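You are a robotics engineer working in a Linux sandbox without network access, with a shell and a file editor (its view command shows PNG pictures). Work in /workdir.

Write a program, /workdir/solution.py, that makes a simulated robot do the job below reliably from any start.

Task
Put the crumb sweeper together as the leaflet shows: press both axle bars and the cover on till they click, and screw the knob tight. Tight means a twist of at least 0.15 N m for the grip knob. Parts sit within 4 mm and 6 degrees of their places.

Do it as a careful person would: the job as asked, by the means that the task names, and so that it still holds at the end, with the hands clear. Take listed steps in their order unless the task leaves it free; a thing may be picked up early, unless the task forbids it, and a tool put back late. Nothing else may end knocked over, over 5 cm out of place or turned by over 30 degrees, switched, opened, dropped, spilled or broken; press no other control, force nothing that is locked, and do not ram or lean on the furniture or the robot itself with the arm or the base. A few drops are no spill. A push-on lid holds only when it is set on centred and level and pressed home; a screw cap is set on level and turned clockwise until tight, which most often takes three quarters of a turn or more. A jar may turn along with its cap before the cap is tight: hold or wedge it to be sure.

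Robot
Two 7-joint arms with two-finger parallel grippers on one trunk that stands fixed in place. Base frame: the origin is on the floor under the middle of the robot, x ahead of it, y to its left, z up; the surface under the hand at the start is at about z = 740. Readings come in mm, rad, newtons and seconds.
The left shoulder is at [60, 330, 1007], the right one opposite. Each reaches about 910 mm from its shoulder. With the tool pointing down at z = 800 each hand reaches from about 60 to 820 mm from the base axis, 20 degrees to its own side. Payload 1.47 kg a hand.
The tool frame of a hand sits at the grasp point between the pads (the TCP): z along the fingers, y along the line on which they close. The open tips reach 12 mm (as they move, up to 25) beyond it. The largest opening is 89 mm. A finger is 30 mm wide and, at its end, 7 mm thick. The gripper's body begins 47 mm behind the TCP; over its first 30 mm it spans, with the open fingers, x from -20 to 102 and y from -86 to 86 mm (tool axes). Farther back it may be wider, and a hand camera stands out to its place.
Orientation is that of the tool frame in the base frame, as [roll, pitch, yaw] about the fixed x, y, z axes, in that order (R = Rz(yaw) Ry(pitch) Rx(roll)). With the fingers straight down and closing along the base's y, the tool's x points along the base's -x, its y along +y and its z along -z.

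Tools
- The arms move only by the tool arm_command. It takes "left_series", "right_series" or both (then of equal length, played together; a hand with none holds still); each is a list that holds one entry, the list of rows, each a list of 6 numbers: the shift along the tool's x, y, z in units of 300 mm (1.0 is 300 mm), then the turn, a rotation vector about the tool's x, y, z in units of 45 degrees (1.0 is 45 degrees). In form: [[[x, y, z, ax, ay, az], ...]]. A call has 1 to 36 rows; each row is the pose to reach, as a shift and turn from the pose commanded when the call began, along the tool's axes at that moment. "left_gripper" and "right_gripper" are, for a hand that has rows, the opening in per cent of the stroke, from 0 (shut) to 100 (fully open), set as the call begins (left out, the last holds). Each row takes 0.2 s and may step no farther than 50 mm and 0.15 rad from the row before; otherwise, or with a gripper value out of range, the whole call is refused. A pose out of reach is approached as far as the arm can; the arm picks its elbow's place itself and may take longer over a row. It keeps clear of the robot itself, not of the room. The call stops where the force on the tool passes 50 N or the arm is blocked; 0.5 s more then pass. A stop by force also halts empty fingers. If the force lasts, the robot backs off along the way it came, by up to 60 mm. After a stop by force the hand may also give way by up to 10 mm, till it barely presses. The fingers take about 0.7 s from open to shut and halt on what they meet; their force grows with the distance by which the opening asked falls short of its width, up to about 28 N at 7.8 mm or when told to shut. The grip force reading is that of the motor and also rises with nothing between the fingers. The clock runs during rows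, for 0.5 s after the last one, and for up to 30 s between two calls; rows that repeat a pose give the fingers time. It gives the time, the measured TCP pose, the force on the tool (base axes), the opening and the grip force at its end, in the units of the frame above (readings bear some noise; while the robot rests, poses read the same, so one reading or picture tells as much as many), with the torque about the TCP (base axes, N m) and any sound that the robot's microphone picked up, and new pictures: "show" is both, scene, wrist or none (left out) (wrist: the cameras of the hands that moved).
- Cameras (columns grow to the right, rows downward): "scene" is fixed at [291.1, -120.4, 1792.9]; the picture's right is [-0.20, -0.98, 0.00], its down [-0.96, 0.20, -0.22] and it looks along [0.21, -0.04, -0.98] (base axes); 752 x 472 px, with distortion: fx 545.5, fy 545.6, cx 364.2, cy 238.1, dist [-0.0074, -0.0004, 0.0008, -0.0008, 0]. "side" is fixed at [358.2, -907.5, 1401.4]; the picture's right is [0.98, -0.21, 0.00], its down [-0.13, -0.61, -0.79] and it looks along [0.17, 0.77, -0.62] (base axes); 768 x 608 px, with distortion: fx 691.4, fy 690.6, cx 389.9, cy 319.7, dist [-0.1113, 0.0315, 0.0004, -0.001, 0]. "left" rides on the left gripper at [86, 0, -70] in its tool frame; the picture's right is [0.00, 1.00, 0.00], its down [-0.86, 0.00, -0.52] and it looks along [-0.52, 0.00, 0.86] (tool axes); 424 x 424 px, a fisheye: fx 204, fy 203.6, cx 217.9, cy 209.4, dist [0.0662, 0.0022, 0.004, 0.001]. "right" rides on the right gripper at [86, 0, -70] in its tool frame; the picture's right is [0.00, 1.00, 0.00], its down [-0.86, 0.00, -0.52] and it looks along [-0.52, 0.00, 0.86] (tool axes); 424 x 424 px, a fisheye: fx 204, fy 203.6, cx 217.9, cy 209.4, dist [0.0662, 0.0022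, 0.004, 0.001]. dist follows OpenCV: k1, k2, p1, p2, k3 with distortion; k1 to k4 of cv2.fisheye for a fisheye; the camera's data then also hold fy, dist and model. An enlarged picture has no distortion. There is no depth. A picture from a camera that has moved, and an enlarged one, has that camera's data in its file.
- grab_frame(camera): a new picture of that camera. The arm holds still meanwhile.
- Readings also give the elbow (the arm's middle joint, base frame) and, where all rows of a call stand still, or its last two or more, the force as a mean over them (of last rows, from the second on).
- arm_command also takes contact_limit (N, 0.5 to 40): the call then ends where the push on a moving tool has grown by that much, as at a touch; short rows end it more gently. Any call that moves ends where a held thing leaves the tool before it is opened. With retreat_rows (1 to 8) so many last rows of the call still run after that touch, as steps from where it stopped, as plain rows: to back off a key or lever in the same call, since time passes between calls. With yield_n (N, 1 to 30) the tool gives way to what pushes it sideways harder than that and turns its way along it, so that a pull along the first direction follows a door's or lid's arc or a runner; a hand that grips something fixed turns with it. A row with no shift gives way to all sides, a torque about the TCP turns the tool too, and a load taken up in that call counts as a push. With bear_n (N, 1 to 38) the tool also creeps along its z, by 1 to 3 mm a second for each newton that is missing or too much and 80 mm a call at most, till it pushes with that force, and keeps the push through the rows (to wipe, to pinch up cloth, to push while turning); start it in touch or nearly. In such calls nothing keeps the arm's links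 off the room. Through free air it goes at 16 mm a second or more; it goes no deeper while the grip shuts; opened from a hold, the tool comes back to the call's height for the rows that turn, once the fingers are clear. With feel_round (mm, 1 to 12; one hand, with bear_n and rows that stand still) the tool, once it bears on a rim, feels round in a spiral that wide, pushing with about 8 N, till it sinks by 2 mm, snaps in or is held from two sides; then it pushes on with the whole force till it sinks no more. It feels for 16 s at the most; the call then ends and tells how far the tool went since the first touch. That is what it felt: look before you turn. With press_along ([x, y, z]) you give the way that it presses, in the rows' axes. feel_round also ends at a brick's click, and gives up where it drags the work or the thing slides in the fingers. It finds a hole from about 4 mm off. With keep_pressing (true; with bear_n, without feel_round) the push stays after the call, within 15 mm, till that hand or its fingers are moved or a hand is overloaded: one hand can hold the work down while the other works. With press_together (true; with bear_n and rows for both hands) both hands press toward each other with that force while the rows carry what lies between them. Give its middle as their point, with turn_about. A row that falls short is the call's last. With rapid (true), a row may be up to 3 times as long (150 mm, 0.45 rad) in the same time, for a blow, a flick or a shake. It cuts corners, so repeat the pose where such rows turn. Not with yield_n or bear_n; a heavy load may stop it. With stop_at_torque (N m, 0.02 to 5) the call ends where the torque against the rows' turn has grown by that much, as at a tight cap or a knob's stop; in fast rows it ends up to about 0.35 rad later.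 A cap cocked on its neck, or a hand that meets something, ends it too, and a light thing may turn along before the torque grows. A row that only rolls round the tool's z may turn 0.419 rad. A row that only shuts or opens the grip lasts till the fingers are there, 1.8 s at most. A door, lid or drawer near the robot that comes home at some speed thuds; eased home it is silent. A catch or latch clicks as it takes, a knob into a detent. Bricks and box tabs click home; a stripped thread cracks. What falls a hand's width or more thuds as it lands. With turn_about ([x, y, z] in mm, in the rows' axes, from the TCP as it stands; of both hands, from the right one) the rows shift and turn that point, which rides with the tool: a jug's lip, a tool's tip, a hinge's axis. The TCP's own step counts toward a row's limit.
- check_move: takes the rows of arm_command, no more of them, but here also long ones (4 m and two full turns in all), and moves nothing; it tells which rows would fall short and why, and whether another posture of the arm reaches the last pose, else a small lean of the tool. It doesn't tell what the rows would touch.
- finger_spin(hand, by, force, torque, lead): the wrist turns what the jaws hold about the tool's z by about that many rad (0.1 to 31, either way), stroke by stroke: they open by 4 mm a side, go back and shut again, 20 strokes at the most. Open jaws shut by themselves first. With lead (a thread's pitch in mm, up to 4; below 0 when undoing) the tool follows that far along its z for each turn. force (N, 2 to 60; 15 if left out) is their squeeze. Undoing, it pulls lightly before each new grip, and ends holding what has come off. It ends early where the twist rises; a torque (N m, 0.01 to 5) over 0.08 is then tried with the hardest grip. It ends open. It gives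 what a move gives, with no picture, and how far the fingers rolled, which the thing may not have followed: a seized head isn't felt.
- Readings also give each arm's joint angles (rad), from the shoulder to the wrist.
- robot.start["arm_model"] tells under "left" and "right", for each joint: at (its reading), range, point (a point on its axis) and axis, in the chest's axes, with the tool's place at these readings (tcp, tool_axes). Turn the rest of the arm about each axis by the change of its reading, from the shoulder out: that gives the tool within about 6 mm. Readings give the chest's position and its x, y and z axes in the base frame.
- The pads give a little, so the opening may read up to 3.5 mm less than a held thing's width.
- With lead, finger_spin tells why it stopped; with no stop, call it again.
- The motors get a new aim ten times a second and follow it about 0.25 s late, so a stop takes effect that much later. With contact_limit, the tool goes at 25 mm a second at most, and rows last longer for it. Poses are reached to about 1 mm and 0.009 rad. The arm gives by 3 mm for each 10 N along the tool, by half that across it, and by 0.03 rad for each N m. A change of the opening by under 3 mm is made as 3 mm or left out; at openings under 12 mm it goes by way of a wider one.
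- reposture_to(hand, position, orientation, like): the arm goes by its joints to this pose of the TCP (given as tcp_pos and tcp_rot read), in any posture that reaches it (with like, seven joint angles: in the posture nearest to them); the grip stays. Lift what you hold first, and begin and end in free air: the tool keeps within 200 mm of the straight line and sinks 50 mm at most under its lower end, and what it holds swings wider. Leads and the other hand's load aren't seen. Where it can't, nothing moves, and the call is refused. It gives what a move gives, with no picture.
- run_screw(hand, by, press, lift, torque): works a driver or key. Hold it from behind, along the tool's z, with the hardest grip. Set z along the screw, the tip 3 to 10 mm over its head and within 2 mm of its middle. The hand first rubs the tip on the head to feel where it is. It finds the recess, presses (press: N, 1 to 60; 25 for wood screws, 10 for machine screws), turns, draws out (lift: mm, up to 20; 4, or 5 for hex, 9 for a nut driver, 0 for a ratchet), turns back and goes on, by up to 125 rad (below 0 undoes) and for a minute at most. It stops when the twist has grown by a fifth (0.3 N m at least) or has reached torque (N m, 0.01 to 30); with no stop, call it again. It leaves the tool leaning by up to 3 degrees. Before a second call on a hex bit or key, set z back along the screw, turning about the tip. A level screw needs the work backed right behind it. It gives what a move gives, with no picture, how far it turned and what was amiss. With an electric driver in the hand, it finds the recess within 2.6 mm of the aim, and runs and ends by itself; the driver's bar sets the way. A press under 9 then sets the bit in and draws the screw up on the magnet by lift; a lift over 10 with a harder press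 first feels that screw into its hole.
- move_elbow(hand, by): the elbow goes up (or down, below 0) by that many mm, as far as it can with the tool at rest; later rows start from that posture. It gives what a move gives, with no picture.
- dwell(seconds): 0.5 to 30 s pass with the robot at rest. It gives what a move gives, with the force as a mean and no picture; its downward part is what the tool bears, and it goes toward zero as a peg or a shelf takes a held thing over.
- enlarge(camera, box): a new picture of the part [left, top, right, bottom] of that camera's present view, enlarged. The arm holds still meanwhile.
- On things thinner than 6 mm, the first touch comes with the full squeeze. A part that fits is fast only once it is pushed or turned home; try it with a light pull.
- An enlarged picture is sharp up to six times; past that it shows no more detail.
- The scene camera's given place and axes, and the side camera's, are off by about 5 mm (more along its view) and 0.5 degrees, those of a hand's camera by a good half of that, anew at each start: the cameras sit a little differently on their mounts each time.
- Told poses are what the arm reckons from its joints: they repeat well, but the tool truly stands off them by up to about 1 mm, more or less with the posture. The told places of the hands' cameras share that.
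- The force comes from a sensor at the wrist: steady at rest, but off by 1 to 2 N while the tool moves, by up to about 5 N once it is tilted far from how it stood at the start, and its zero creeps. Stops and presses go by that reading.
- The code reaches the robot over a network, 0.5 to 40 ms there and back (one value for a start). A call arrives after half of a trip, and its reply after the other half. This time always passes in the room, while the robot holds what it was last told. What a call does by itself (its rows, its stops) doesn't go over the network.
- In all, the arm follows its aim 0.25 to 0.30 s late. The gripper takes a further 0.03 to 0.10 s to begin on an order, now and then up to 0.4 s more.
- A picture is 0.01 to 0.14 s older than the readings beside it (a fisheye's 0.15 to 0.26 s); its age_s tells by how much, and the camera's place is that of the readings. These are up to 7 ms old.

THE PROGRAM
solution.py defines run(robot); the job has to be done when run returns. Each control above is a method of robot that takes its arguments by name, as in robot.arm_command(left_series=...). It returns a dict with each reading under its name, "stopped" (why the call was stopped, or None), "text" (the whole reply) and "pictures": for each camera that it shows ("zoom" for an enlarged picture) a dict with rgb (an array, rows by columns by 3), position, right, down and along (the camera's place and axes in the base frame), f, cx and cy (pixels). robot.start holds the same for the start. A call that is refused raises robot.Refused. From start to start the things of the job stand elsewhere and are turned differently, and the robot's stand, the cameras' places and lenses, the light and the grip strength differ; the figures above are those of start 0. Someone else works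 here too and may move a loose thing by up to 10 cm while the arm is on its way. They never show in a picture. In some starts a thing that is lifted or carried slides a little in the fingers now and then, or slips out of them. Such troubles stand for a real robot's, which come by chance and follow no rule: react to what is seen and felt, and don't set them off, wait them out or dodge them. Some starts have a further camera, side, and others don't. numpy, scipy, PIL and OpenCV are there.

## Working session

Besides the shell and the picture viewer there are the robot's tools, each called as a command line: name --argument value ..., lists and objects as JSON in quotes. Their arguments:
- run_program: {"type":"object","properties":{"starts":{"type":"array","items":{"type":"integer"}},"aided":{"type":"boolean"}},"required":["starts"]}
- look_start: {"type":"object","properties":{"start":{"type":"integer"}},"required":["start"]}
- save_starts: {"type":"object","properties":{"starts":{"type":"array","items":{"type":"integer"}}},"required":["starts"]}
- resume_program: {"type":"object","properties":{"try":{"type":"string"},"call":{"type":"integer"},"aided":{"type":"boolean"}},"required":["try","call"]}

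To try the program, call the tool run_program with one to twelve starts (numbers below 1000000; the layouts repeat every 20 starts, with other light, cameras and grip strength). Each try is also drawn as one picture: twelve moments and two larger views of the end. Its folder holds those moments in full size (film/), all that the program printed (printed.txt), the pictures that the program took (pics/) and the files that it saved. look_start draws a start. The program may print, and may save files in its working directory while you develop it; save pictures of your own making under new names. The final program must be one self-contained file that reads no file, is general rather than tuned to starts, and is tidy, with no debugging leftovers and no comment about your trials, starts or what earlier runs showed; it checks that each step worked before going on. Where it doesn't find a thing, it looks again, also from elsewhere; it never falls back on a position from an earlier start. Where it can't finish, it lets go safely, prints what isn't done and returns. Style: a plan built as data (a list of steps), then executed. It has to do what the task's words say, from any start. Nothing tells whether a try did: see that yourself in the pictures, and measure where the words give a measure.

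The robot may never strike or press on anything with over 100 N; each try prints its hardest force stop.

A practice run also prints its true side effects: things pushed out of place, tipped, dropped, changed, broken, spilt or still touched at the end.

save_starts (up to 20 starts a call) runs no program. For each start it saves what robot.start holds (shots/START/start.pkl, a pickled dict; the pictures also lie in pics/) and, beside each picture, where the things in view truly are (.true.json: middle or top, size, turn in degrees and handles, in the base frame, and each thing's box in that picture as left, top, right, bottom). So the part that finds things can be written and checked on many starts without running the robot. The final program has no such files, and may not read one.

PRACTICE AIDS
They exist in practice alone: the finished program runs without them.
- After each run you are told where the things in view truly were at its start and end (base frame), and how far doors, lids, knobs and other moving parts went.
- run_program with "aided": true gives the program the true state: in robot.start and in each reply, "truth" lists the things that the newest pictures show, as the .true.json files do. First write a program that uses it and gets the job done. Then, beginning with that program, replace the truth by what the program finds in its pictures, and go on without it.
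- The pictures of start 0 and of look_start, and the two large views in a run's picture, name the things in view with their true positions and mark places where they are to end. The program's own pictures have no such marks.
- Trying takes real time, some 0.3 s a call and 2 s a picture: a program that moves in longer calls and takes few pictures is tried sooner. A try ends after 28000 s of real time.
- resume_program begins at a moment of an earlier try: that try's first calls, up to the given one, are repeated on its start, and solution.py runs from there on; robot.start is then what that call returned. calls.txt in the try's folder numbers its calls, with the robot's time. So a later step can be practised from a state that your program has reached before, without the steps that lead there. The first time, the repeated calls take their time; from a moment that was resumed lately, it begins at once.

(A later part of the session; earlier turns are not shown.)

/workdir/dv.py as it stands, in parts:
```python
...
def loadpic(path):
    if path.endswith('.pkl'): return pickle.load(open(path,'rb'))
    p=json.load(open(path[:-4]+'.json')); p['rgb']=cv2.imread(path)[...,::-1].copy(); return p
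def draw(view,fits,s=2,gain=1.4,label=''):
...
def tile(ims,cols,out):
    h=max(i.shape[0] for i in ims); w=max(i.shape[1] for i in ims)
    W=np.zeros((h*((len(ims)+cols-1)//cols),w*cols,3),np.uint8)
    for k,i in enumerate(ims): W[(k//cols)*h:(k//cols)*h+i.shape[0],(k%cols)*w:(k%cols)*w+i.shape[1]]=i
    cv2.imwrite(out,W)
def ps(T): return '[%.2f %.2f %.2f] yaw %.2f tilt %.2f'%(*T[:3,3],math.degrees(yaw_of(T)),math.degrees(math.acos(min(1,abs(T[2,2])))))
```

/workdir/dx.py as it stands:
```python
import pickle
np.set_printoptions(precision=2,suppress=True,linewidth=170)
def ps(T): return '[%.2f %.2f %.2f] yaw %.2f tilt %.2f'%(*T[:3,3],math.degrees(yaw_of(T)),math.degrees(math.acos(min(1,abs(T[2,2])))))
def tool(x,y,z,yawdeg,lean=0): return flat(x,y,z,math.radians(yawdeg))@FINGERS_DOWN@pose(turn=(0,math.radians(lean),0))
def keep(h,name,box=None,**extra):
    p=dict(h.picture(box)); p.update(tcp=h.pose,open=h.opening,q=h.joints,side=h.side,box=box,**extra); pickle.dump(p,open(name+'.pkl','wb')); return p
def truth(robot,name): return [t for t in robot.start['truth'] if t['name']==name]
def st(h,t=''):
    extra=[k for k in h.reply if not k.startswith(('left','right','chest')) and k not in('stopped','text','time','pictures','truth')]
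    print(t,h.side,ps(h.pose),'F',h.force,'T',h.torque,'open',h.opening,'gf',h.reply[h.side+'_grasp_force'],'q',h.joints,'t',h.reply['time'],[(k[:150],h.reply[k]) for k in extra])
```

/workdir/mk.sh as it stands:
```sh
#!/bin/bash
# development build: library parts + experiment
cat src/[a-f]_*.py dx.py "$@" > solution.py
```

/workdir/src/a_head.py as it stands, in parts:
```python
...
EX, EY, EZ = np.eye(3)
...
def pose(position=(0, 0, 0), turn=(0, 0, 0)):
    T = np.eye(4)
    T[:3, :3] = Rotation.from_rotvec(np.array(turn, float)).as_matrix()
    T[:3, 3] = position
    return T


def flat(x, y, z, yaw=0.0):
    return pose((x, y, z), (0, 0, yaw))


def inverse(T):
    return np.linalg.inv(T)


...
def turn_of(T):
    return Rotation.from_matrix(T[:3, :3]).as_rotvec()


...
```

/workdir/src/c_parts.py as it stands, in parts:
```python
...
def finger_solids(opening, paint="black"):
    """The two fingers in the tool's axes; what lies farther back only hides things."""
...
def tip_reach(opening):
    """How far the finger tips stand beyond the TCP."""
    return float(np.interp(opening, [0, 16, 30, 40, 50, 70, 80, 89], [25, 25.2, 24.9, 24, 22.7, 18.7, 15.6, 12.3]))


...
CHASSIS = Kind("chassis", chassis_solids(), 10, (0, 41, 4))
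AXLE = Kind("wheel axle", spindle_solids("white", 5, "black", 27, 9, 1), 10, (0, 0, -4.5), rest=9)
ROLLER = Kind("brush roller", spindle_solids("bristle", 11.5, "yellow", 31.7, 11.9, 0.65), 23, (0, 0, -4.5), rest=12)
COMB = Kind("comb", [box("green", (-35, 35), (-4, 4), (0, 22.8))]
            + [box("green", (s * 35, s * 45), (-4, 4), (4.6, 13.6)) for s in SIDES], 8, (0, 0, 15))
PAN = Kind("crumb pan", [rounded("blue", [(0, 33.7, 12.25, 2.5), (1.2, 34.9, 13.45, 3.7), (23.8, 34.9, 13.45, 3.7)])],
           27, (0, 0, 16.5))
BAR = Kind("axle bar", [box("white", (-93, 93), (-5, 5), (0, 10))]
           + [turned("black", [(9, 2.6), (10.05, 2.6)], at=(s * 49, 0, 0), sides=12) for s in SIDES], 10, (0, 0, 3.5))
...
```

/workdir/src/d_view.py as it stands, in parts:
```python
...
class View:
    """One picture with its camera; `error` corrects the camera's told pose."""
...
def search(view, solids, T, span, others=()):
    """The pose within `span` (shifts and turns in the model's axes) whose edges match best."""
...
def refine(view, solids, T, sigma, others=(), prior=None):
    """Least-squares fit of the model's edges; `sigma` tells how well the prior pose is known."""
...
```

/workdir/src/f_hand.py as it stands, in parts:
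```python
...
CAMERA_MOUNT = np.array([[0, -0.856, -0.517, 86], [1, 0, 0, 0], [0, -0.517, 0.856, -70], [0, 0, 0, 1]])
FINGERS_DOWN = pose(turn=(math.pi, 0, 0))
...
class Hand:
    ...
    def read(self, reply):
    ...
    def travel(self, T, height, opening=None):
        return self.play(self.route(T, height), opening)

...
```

View /workdir/v/a.png

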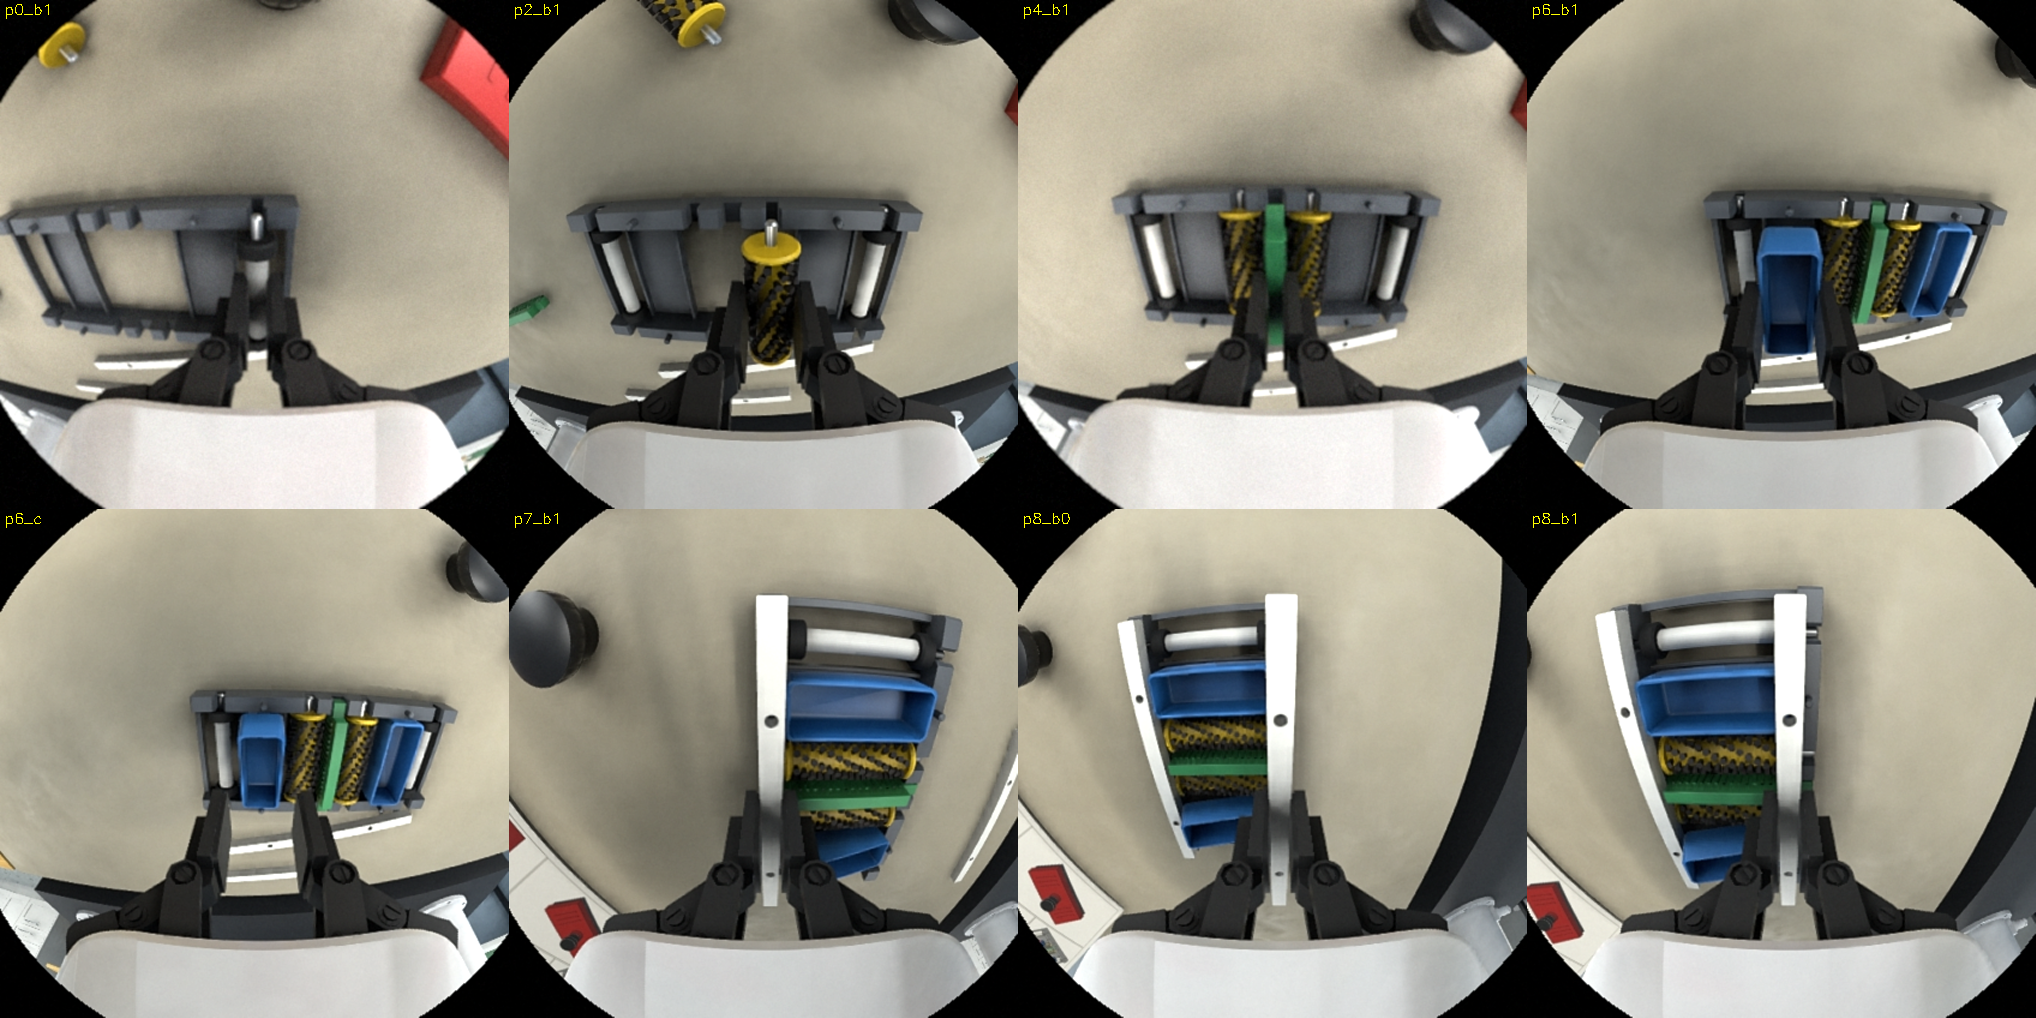

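```bash
cd /workdir; cp e1.py e1_old.py; cat > e2.py <<'E'

def run(robot):
    import sys; sys.stdout=open('log.txt','w',buffering=1)
    h=Hand(robot,'right')
    def raw(d,n=2):
        row=[d[0]/300,d[1]/300,d[2]/300,d[3]/45,d[4]/45,d[5]/45]
        h.read(robot.arm_command(right_series=[[row]*n]))
        print(d,h.pose[:3,3],np.round(np.array(h.reply['right_tcp_rot'])*1000),np.round(h.joints*1000))
    h.travel(tool(480,-200,900,30),900); raw([0]*6)
    for d in ([.2,0,0,0,0,0],[0,0,.2,0,0,0],[0,0,0,0,0,.1],[0,0,0,0,.1,0]):
        print('--')
        for i in range(14): raw(d)
    print('-- back')
    for i in range(10): raw([-.2,0,0,0,0,0])
    print('-- there and back')
    for i in range(6): raw([0,0,-5,0,0,0]); raw([.2,0,5,0,0,0])
E
./mk.sh e2.py
```

```text
(no output)
```

run_program --starts '[9]'

```text
start 9: the program ran to its end; ended at 80 s after 80 calls; force stops 0; side effects: none; picture: runs/010_start9/film.png
truly, at the start (base frame, mm): sweeper chassis middle [428.0, -85.0, 754.0], turned -97.0 degrees; wheel axle middle [406.0, 315.0, 749.0], turned -138.0 degrees; brush roller middle [584.0, -73.0, 752.0], turned -58.0 degrees; crumb pan middle [583.0, 293.0, 752.0], turned -59.0 degrees; wheel axle middle [343.0, 94.0, 749.0], turned 160.0 degrees; brush roller middle [477.0, 141.0, 752.0], turned 10.0 degrees; crumb pan middle [568.0, 159.0, 752.0], turned -83.0 degrees; brush comb middle [409.0, 132.0, 751.0], turned -167.0 degrees; axle bar middle [339.0, -83.0, 745.0], turned -83.0 degrees; axle bar middle [278.0, -13.0, 745.0], turned 93.0 degrees; sweeper cover middle [511.0, -363.0, 762.0], turned 61.0 degrees; grip knob middle [563.0, -191.0, 757.0], turned -95.0 degrees
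truly, at the end (base frame, mm): sweeper chassis middle [428.0, -85.0, 754.0], turned -97.0 degrees; wheel axle middle [406.0, 315.0, 749.0], turned -138.0 degrees; brush roller middle [584.0, -73.0, 752.0], turned -58.0 degrees; crumb pan middle [583.0, 293.0, 752.0], turned -59.0 degrees; wheel axle middle [343.0, 94.0, 749.0], turned 160.0 degrees; brush roller middle [477.0, 141.0, 752.0], turned 10.0 degrees; crumb pan middle [568.0, 159.0, 752.0], turned -83.0 degrees; brush comb middle [409.0, 132.0, 751.0], turned -167.0 degrees; axle bar middle [339.0, -83.0, 745.0], turned -83.0 degrees; axle bar middle [278.0, -13.0, 745.0], turned 93.0 degrees; sweeper cover middle [511.0, -363.0, 762.0], turned 61.0 degrees; grip knob middle [563.0, -191.0, 757.0], turned -95.0 degrees; leaflet middle [804.0, -7.0, 873.0], turned -84.0 degrees
```

```bash
cd /workdir; cat runs/010_start9/log.txt
```

```text
[0, 0, 0, 0, 0, 0] [ 479.8 -199.8  899.6] [-3139.     2.   525.] [1009.  -19. -709. 2262.  -14.  897. -215.]
--
[0.2, 0, 0, 0, 0, 0] [ 479.7 -199.8  899.6] [-3139.     2.   525.] [1009.  -19. -709. 2262.  -14.  897. -215.]
[0.2, 0, 0, 0, 0, 0] [ 479.7 -199.8  899.6] [-3139.     2.   525.] [1009.  -19. -709. 2262.  -14.  897. -215.]
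[0.2, 0, 0, 0, 0, 0] [ 479.7 -199.8  899.6] [-3139.     2.   525.] [1009.  -19. -709. 2262.  -14.  897. -215.]
[0.2, 0, 0, 0, 0, 0] [ 480.9 -199.9  899.8] [-3139.     2.   525.] [1009.  -14. -709. 2258.  -10.  897. -218.]
[0.2, 0, 0, 0, 0, 0] [ 480.8 -199.9  899.8] [-3139.     2.   525.] [1009.  -14. -709. 2258.  -10.  897. -218.]
[0.2, 0, 0, 0, 0, 0] [ 480.8 -199.9  899.8] [-3139.     2.   525.] [1009.  -14. -709. 2258.  -10.  897. -218.]
[0.2, 0, 0, 0, 0, 0] [ 480.8 -199.9  899.8] [-3139.     2.   525.] [1009.  -14. -709. 2258.  -10.  897. -218.]
[0.2, 0, 0, 0, 0, 0] [ 480.8 -199.9  899.8] [-3139.     2.   525.] [1009.  -14. -709. 2258.  -10.  897. -218.]
[0.2, 0, 0, 0, 0, 0] [ 481.7 -198.8  899.6] [-3139.     2.   525.] [1009.   -9. -707. 2253.   -5.  897. -220.]
[0.2, 0, 0, 0, 0, 0] [ 481.7 -198.8  899.7] [-3139.     2.   525.] [1009.  -10. -707. 2253.   -5.  897. -220.]
[0.2, 0, 0, 0, 0, 0] [ 481.7 -198.8  899.7] [-3139.     2.   525.] [1009.  -10. -707. 2253.   -5.  897. -220.]
[0.2, 0, 0, 0, 0, 0] [ 481.7 -198.9  899.7] [-3139.     2.   525.] [1009.  -10. -707. 2253.   -5.  897. -220.]
[0.2, 0, 0, 0, 0, 0] [ 481.7 -198.9  899.7] [-3139.     2.   525.] [1009.  -10. -707. 2253.   -5.  897. -220.]
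[0.2, 0, 0, 0, 0, 0] [ 482.8 -198.8  899.5] [-3139.     2.   525.] [1009.   -5. -707. 2250.   -2.  899. -223.]
--
[0, 0, 0.2, 0, 0, 0] [ 482.7 -198.7  899.6] [-3139.     2.   525.] [1009.   -5. -707. 2250.   -2.  897. -222.]
[0, 0, 0.2, 0, 0, 0] [ 482.7 -198.8  899.5] [-3139.     2.   525.] [1009.   -5. -707. 2250.   -2.  897. -222.]
[0, 0, 0.2, 0, 0, 0] [ 482.7 -198.7  899.6] [-3139.     2.   525.] [1009.   -5. -707. 2250.   -2.  897. -222.]
[0, 0, 0.2, 0, 0, 0] [ 482.7 -198.7  899.6] [-3139.     2.   525.] [1009.   -5. -707. 2250.   -2.  897. -222.]
[0, 0, 0.2, 0, 0, 0] [ 482.4 -198.7  898.7] [-3139.     2.   525.] [1009.   -3. -707. 2251.    0.  895. -223.]
[0, 0, 0.2, 0, 0, 0] [ 482.5 -198.6  898.9] [-3139.     2.   525.] [1009.   -3. -707. 2251.    0.  895. -223.]
[0, 0, 0.2, 0, 0, 0] [ 482.5 -198.6  898.8] [-3139.     2.   525.] [1009.   -3. -707. 2251.    0.  895. -223.]
[0, 0, 0.2, 0, 0, 0] [ 482.5 -198.6  898.8] [-3139.     2.   525.] [1009.   -3. -707. 2251.    0.  895. -223.]
[0, 0, 0.2, 0, 0, 0] [ 482.5 -198.6  898.8] [-3139.     2.   525.] [1009.   -3. -707. 2251.    0.  895. -223.]
[0, 0, 0.2, 0, 0, 0] [ 482.5 -198.8  897.6] [-3139.     2.   525.] [1007.   -2. -707. 2253.    2.  892. -225.]
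[0, 0, 0.2, 0, 0, 0] [ 482.6 -198.7  897.7] [-3139.     2.   525.] [1009.   -2. -707. 2253.    0.  892. -225.]
[0, 0, 0.2, 0, 0, 0] [ 482.6 -198.7  897.7] [-3139.     2.   525.] [1007.   -2. -707. 2253.    0.  892. -225.]
[0, 0, 0.2, 0, 0, 0] [ 482.6 -198.7  897.7] [-3139.     2.   525.] [1007.   -2. -707. 2253.    0.  892. -225.]
[0, 0, 0.2, 0, 0, 0] [ 482.6 -198.7  897.7] [-3139.     2.   525.] [1009.   -2. -707. 2253.    0.  892. -225.]
--
[0, 0, 0, 0, 0, 0.1] [ 482.6 -198.7  897.7] [-3139.     2.   525.] [1007.   -2. -707. 2253.    0.  892. -225.]
[0, 0, 0, 0, 0, 0.1] [ 482.5 -198.7  897.7] [-3140.     2.   517.] [1007.   -2. -707. 2253.    2.  892. -216.]
[0, 0, 0, 0, 0, 0.1] [ 482.6 -198.7  897.7] [-3140.     2.   517.] [1007.   -2. -707. 2253.    0.  892. -216.]
[0, 0, 0, 0, 0, 0.1] [ 482.5 -198.7  897.7] [-3140.     2.   517.] [1007.   -2. -707. 2253.    2.  892. -216.]
[0, 0, 0, 0, 0, 0.1] [ 482.6 -198.7  897.7] [-3140.     2.   517.] [1007.   -2. -707. 2253.    0.  892. -216.]
[0, 0, 0, 0, 0, 0.1] [ 482.6 -198.7  897.7] [-3140.     2.   517.] [1007.   -2. -707. 2253.    2.  892. -216.]
[0, 0, 0, 0, 0, 0.1] [ 482.5 -198.7  897.7] [-3140.     2.   508.] [1007.   -2. -707. 2253.    0.  892. -208.]
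[0, 0, 0, 0, 0, 0.1] [ 482.5 -198.8  897.7] [-3140.     2.   508.] [1007.   -2. -707. 2253.    0.  892. -208.]
[0, 0, 0, 0, 0, 0.1] [ 482.5 -198.7  897.7] [-3140.     2.   508.] [1007.   -2. -707. 2253.    0.  892. -208.]
[0, 0, 0, 0, 0, 0.1] [ 482.5 -198.7  897.7] [-3140.     2.   508.] [1007.   -2. -707. 2253.    0.  892. -208.]
[0, 0, 0, 0, 0, 0.1] [ 482.5 -198.8  897.7] [-3140.     2.   508.] [1007.   -2. -707. 2253.    0.  892. -208.]
[0, 0, 0, 0, 0, 0.1] [ 482.5 -198.7  897.7] [-3140.     2.   499.] [1007.   -2. -707. 2253.    0.  892. -199.]
[0, 0, 0, 0, 0, 0.1] [ 482.5 -198.8  897.7] [-3140.     2.   499.] [1007.   -2. -707. 2253.    0.  892. -199.]
[0, 0, 0, 0, 0, 0.1] [ 482.5 -198.7  897.7] [-3140.     2.   499.] [1007.   -2. -707. 2253.    0.  892. -199.]
--
[0, 0, 0, 0, 0.1, 0] [ 482.5 -198.8  897.7] [-3140.     2.   499.] [1007.   -2. -707. 2253.    0.  892. -199.]
[0, 0, 0, 0, 0.1, 0] [ 482.4 -198.6  897.8] [3140.   -7.  499.] [1007.  -10. -705. 2262.   -7.  880. -192.]
[0, 0, 0, 0, 0.1, 0] [ 482.4 -198.7  897.7] [3140.   -7.  499.] [1007.   -9. -705. 2262.   -7.  880. -192.]
[0, 0, 0, 0, 0.1, 0] [ 482.4 -198.7  897.7] [3140.   -7.  499.] [1007.   -9. -705. 2262.   -7.  880. -192.]
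[0, 0, 0, 0, 0.1, 0] [ 482.4 -198.7  897.7] [3140.   -7.  499.] [1007.   -9. -705. 2262.   -7.  880. -192.]
[0, 0, 0, 0, 0.1, 0] [ 482.4 -198.7  897.7] [3140.   -7.  499.] [1007.   -9. -705. 2262.   -7.  880. -192.]
[0, 0, 0, 0, 0.1, 0] [ 482.4 -198.7  897.7] [3140.   -7.  499.] [1007.   -9. -705. 2262.   -7.  880. -192.]
[0, 0, 0, 0, 0.1, 0] [ 482.2 -198.6  897.7] [3138.  -14.  499.] [1007.  -17. -703. 2271.  -16.  869. -185.]
[0, 0, 0, 0, 0.1, 0] [ 482.3 -198.7  897.7] [3138.  -14.  499.] [1007.  -17. -703. 2271.  -16.  869. -185.]
[0, 0, 0, 0, 0.1, 0] [ 482.3 -198.7  897.7] [3138.  -14.  499.] [1007.  -17. -703. 2271.  -16.  869. -185.]
[0, 0, 0, 0, 0.1, 0] [ 482.3 -198.7  897.7] [3138.  -14.  499.] [1007.  -17. -703. 2271.  -16.  869. -185.]
[0, 0, 0, 0, 0.1, 0] [ 482.1 -199.   897.4] [-3141.   -26.   499.] [1005.  -26. -705. 2283.  -16.  853. -188.]
[0, 0, 0, 0, 0.1, 0] [ 482.1 -199.   897.4] [-3141.   -26.   499.] [1005.  -26. -705. 2283.  -16.  853. -188.]
[0, 0, 0, 0, 0.1, 0] [ 482.1 -199.   897.4] [-3141.   -26.   499.] [1005.  -26. -705. 2283.  -16.  853. -188.]
-- back
[-0.2, 0, 0, 0, 0, 0] [ 482.1 -199.   897.4] [-3141.   -26.   499.] [1005.  -26. -705. 2283.  -16.  853. -188.]
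[-0.2, 0, 0, 0, 0, 0] [ 482.1 -199.   897.4] [-3141.   -26.   499.] [1005.  -26. -705. 2283.  -16.  853. -188.]
[-0.2, 0, 0, 0, 0, 0] [ 482.1 -199.   897.4] [-3141.   -26.   499.] [1005.  -26. -705. 2283.  -16.  853. -188.]
[-0.2, 0, 0, 0, 0, 0] [ 480.9 -198.9  897.4] [-3141.   -26.   499.] [1005.  -31. -703. 2286.  -19.  853. -185.]
[-0.2, 0, 0, 0, 0, 0] [ 481.  -199.   897.5] [-3141.   -26.   499.] [1005.  -30. -703. 2286.  -19.  853. -185.]
[-0.2, 0, 0, 0, 0, 0] [ 481.  -199.   897.4] [-3141.   -26.   499.] [1005.  -30. -703. 2286.  -19.  853. -185.]
[-0.2, 0, 0, 0, 0, 0] [ 481.  -199.   897.4] [-3141.   -26.   499.] [1005.  -30. -703. 2286.  -19.  853. -185.]
[-0.2, 0, 0, 0, 0, 0] [ 481.  -198.9  897.4] [-3141.   -26.   499.] [1005.  -30. -703. 2286.  -19.  853. -185.]
[-0.2, 0, 0, 0, 0, 0] [ 481.  -198.9  897.4] [-3141.   -26.   499.] [1005.  -30. -703. 2286.  -19.  853. -185.]
[-0.2, 0, 0, 0, 0, 0] [ 480.1 -200.2  897.5] [-3141.   -26.   499.] [1005.  -35. -703. 2292.  -23.  853. -183.]
-- there and back
[0, 0, -5, 0, 0, 0] [ 480.2 -200.1  902.5] [-3141.   -26.   499.] [1004.  -45. -702. 2285.  -31.  867. -176.]
[0.2, 0, 5, 0, 0, 0] [ 480.5 -200.1  896.8] [-3141.   -26.   499.] [1002.  -33. -702. 2290.  -21.  852. -185.]
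[0, 0, -5, 0, 0, 0] [ 480.3 -200.   902.4] [-3141.   -26.   499.] [1000.  -45. -698. 2285.  -31.  867. -178.]
[0.2, 0, 5, 0, 0, 0] [ 480.9 -199.7  897.1] [-3141.   -26.   499.] [1000.  -31. -700. 2288.  -19.  853. -185.]
[0, 0, -5, 0, 0, 0] [ 480.6 -199.8  902.6] [-3141.   -26.   499.] [ 998.  -44. -696. 2281.  -30.  867. -178.]
[0.2, 0, 5, 0, 0, 0] [ 480.7 -199.8  897.4] [-3141.   -26.   499.] [ 997.  -33. -696. 2288.  -21.  853. -185.]
[0, 0, -5, 0, 0, 0] [ 480.8 -200.1  902.1] [-3141.   -26.   499.] [ 997.  -44. -695. 2283.  -30.  867. -178.]
[0.2, 0, 5, 0, 0, 0] [ 481.1 -199.5  897.7] [-3141.   -26.   499.] [ 995.  -31. -695. 2286.  -19.  853. -185.]
[0, 0, -5, 0, 0, 0] [ 481.5 -199.9  902.1] [-3141.   -26.   499.] [ 993.  -40. -693. 2279.  -26.  867. -182.]
[0.2, 0, 5, 0, 0, 0] [ 481.5 -199.8  897.2] [-3141.   -26.   499.] [ 993.  -30. -693. 2286.  -17.  853. -188.]
[0, 0, -5, 0, 0, 0] [ 481.4 -198.9  902.4] [-3141.   -26.   499.] [ 991.  -40. -689. 2279.  -26.  867. -180.]
[0.2, 0, 5, 0, 0, 0] [ 481.3 -199.   897.3] [-3141.   -26.   499.] [ 991.  -28. -689. 2286.  -17.  853. -187.]
```

```bash
cd /workdir; ls runs/009_start9/pics | head -12; cat > m12.py <<'E'
exec(open('dv.py').read())
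ims=[]
K=[AXLE,AXLE,ROLLER,ROLLER,COMB,PAN,PAN,BAR,BAR]
for n in range(9):
    p=loadpic(f'runs/009_start9/p{n}_c.pkl'); v=View(p,p['err']); S=finger_solids(p['open'])
    f=refine(v,S,p['tcp'],np.array([2,2,2,.003,.003,.003])); print(n,'open',p['open'],'fingers',ps(inverse(p['tcp'])@f.pose),round(f.support,2),f.count)
    if n in(0,2,5,7): ims.append(draw(v,[f],3,2.5)[480:1100,300:1000])
for n in (0,2,4,6):
    kind=K[n]
    p=loadpic(f'runs/009_start9/p{n}_b0.pkl'); v=View(p,p['err'],[(finger_solids(p['open'],'unknown'),p['tcp'])])
    G=pose(kind.tips+EZ*tip_reach(kind.width))@FINGERS_DOWN
    U=p['tcp']@inverse(G); C=flat(428.2,-85.3,740,math.radians(-97.3))
    f=refine(v,kind.solids,U,np.array([3,1,.2,.003,.003,.01]),[(CHASSIS.solids,C)]); print(n,kind.name,ps(inverse(U)@f.pose),round(f.support,2),f.count)
    ims.append(draw(v,[f],3,1.5)[420:1040,300:1000])
tile(ims,4,'v/a.png')
E
python3 m12.py
```

```text
000_left.json
000_left.png
000_right.json
000_right.png
000_scene.json
000_scene.png
000_side.json
000_side.png
005_left.json
005_left.png
010_right.json
010_right.png
0 open 14.3 fingers [0.12 0.57 -0.44] yaw 0.03 tilt 0.02 0.74 133
1 open 15.6 fingers [-1.47 -1.21 0.54] yaw 0.03 tilt 0.05 0.8 148
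2 open 28.4 fingers [-1.22 -1.44 0.22] yaw 0.05 tilt 0.09 0.84 157
3 open 27.5 fingers [-0.15 1.09 -0.10] yaw 0.00 tilt 0.01 0.81 144
4 open 14.1 fingers [-0.03 0.73 0.39] yaw 0.00 tilt 0.01 0.64 132
5 open 31.9 fingers [-0.76 -1.00 -0.00] yaw 0.05 tilt 0.05 0.82 154
6 open 31.9 fingers [-0.75 -1.30 0.08] yaw 0.04 tilt 0.06 0.81 156
7 open 14.7 fingers [-2.00 -0.85 -0.97] yaw 0.04 tilt 0.07 0.65 150
8 open 14.7 fingers [-1.49 -0.64 -0.99] yaw 0.03 tilt 0.00 0.49 154
0 wheel axle [0.68 -0.33 -0.02] yaw -0.10 tilt 0.00 0.78 92
2 brush roller [0.61 0.84 0.11] yaw -0.42 tilt 0.15 0.78 187
4 comb [1.61 -0.43 -0.03] yaw 0.05 tilt 0.02 0.35 78
6 crumb pan [-1.05 1.20 0.04] yaw -0.83 tilt 0.04 0.56 99
```

View /workdir/v/a.png

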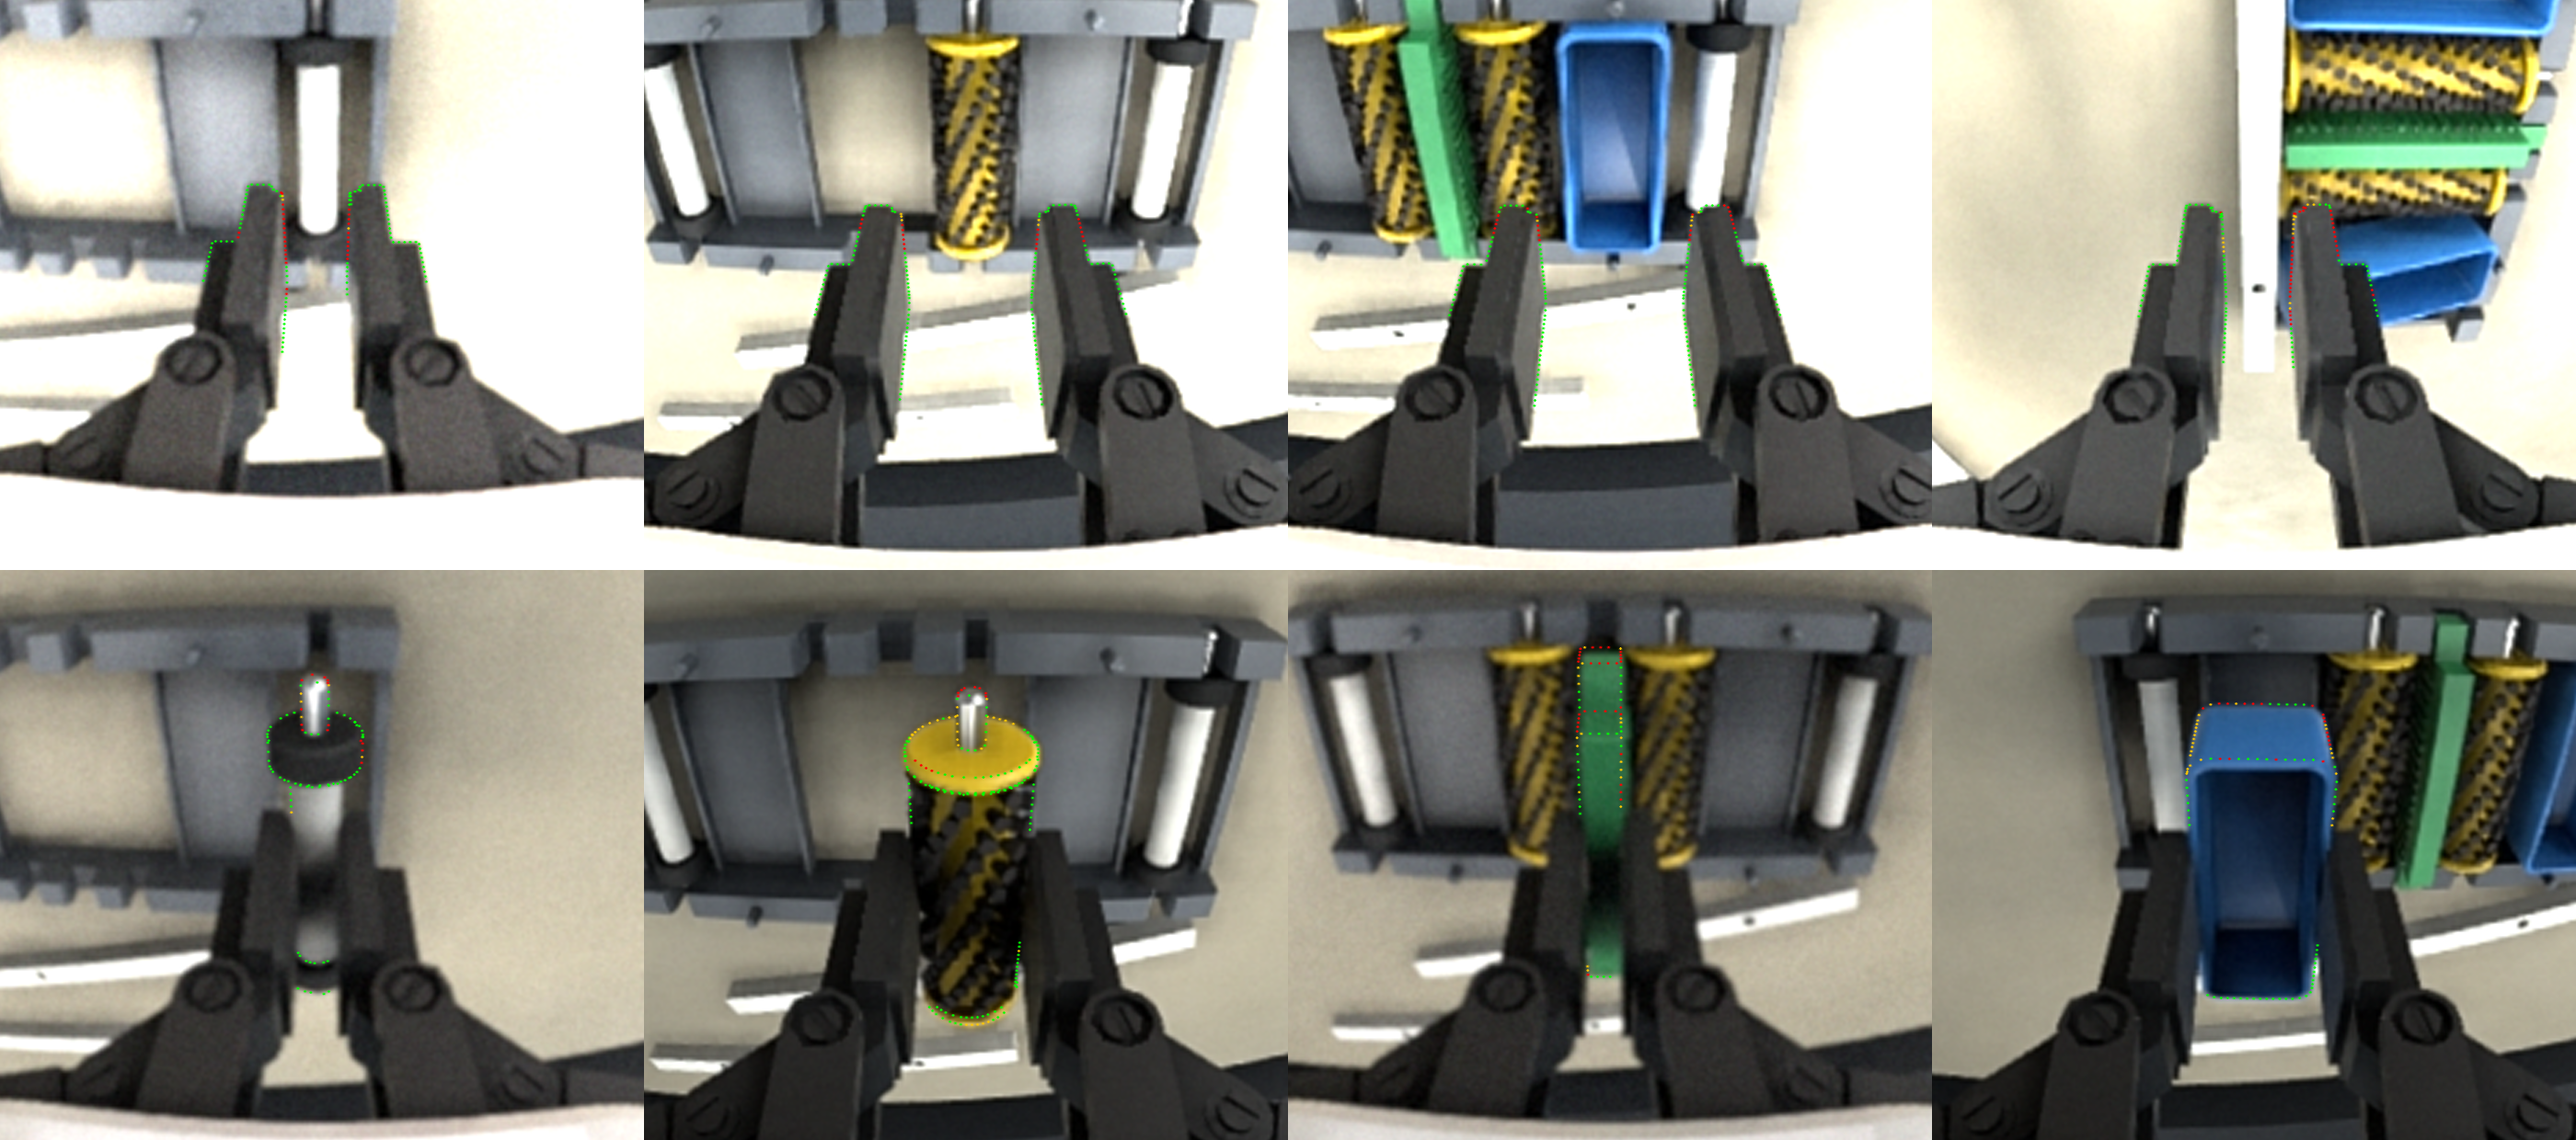

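```bash
cd /workdir; cat > m13.py <<'E'
exec(open('dv.py').read())
ims=[]
for n in range(9):
  for t in ('a','c'):
    p=loadpic(f'runs/009_start9/p{n}_{t}.pkl'); v=View(p,p['err']); S=finger_solids(p['open'])
    M=inverse(p['tcp'])@v.told
    f=refine(v,S,p['tcp'],np.array([2,2,2,.003,.003,.003])); 
    print(n,t,p['open'],M[:3,3],np.degrees(turn_of(inverse(CAMERA_MOUNT)@M)),'fingers',(inverse(p['tcp'])@f.pose)[:3,3],round(f.support,2),p.get('age_s'))
for n,y,yaw in(('005_left',520,60),('010_right',-520,-60)):
    p=loadpic(f'runs/009_start9/pics/{n}.png'); v=View(p); T=v.told@inverse(CAMERA_MOUNT); S=finger_solids(36)
    f=refine(v,S,search(v,S,T,[10,8,10,0,0,0]),np.array([5,5,5,.003,.003,.003]),prior=T); print((inverse(T)@f.pose)[:3,3],f.support); ims.append(draw(v,[f],2.4,1.5))
tile(ims,2,'v/a.png')
E
python3 m13.py; head -12 runs/009_start9/calls.txt | cut -c1-200
```

```text
0 a 29.7 [ 86.46   1.   -70.27] [ 0.02 -0.06 -0.07] fingers [-0.42  1.89  0.14] 1.0 0.229
0 c 14.3 [ 86.94  -0.47 -70.62] [-0.08  0.02 -0.01] fingers [ 0.12  0.57 -0.44] 0.74 0.224
1 a 29.9 [ 85.92  -1.17 -70.05] [-0.04  0.   -0.04] fingers [-1.2  -1.3  -0.46] 1.0 0.221
1 c 15.6 [ 86.45  -1.06 -70.07] [-0.03 -0.02 -0.02] fingers [-1.47 -1.21  0.54] 0.8 0.228
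2 a 42.5 [ 85.33  -0.84 -69.97] [-0.08  0.06  0.04] fingers [-2.49 -0.89  0.52] 1.0 0.245
2 c 28.4 [ 86.41  -1.16 -70.15] [-0.04 -0.04  0.07] fingers [-1.22 -1.44  0.22] 0.84 0.245
3 a 42.5 [ 87.04   0.38 -70.43] [-0.03 -0.05 -0.04] fingers [-0.06  1.36  0.12] 0.91 0.211
3 c 27.5 [ 86.91   0.05 -70.4 ] [-0.08  0.01 -0.04] fingers [-0.15  1.09 -0.1 ] 0.81 0.227
4 a 27.5 [ 86.33   0.8  -70.33] [ 0.06 -0.04 -0.03] fingers [-0.61  1.76  0.35] 0.92 0.213
4 c 14.1 [ 87.15  -0.3  -70.2 ] [-0.07 -0.02 -0.04] fingers [-0.03  0.73  0.39] 0.64 0.233
5 a 47.3 [ 86.99  -1.02 -70.01] [-0.09 -0.09 -0.04] fingers [-0.68 -1.34  0.33] 1.0 0.252
5 c 31.9 [ 86.77  -0.79 -70.17] [-0.06 -0.03  0.04] fingers [-0.76 -1.   -0.  ] 0.82 0.243
6 a 46.9 [ 87.41  -0.73 -70.2 ] [-0.06 -0.01 -0.  ] fingers [-0.28 -0.89  0.23] 1.0 0.227
6 c 31.9 [ 86.75  -1.13 -69.81] [-0.09 -0.01  0.01] fingers [-0.75 -1.3   0.08] 0.81 0.223
7 a 28.8 [ 85.25  -0.53 -70.27] [-0.   -0.03  0.04] fingers [-1.82 -0.79 -0.57] 0.98 0.251
7 c 14.7 [ 85.05  -0.65 -70.54] [-0.04  0.03  0.06] fingers [-2.   -0.85 -0.97] 0.65 0.241
8 a 29.9 [ 85.62  -0.73 -70.26] [-0.11  0.04  0.05] fingers [-1.95 -0.84 -0.32] 1.0 0.233
8 c 14.7 [ 85.28  -0.46 -70.3 ] [-0.03  0.01  0.05] fingers [-1.49 -0.64 -0.99] 0.49 0.226
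[ 1.07 -0.01 -3.56] 0.6582278481012658
[ 1.24 -2.37  3.04] 0.6621621621621622
1 7.4 s arm_command
2 8.7 s arm_command
3 9.9 s arm_command
4 9.9 s grab_frame
5 17.5 s arm_command
6 19.0 s arm_command
7 20.2 s arm_command
8 20.2 s grab_frame
9 20.4 s grab_frame
10 25.4 s arm_command
11 25.4 s grab_frame
12 26.5 s arm_command
```

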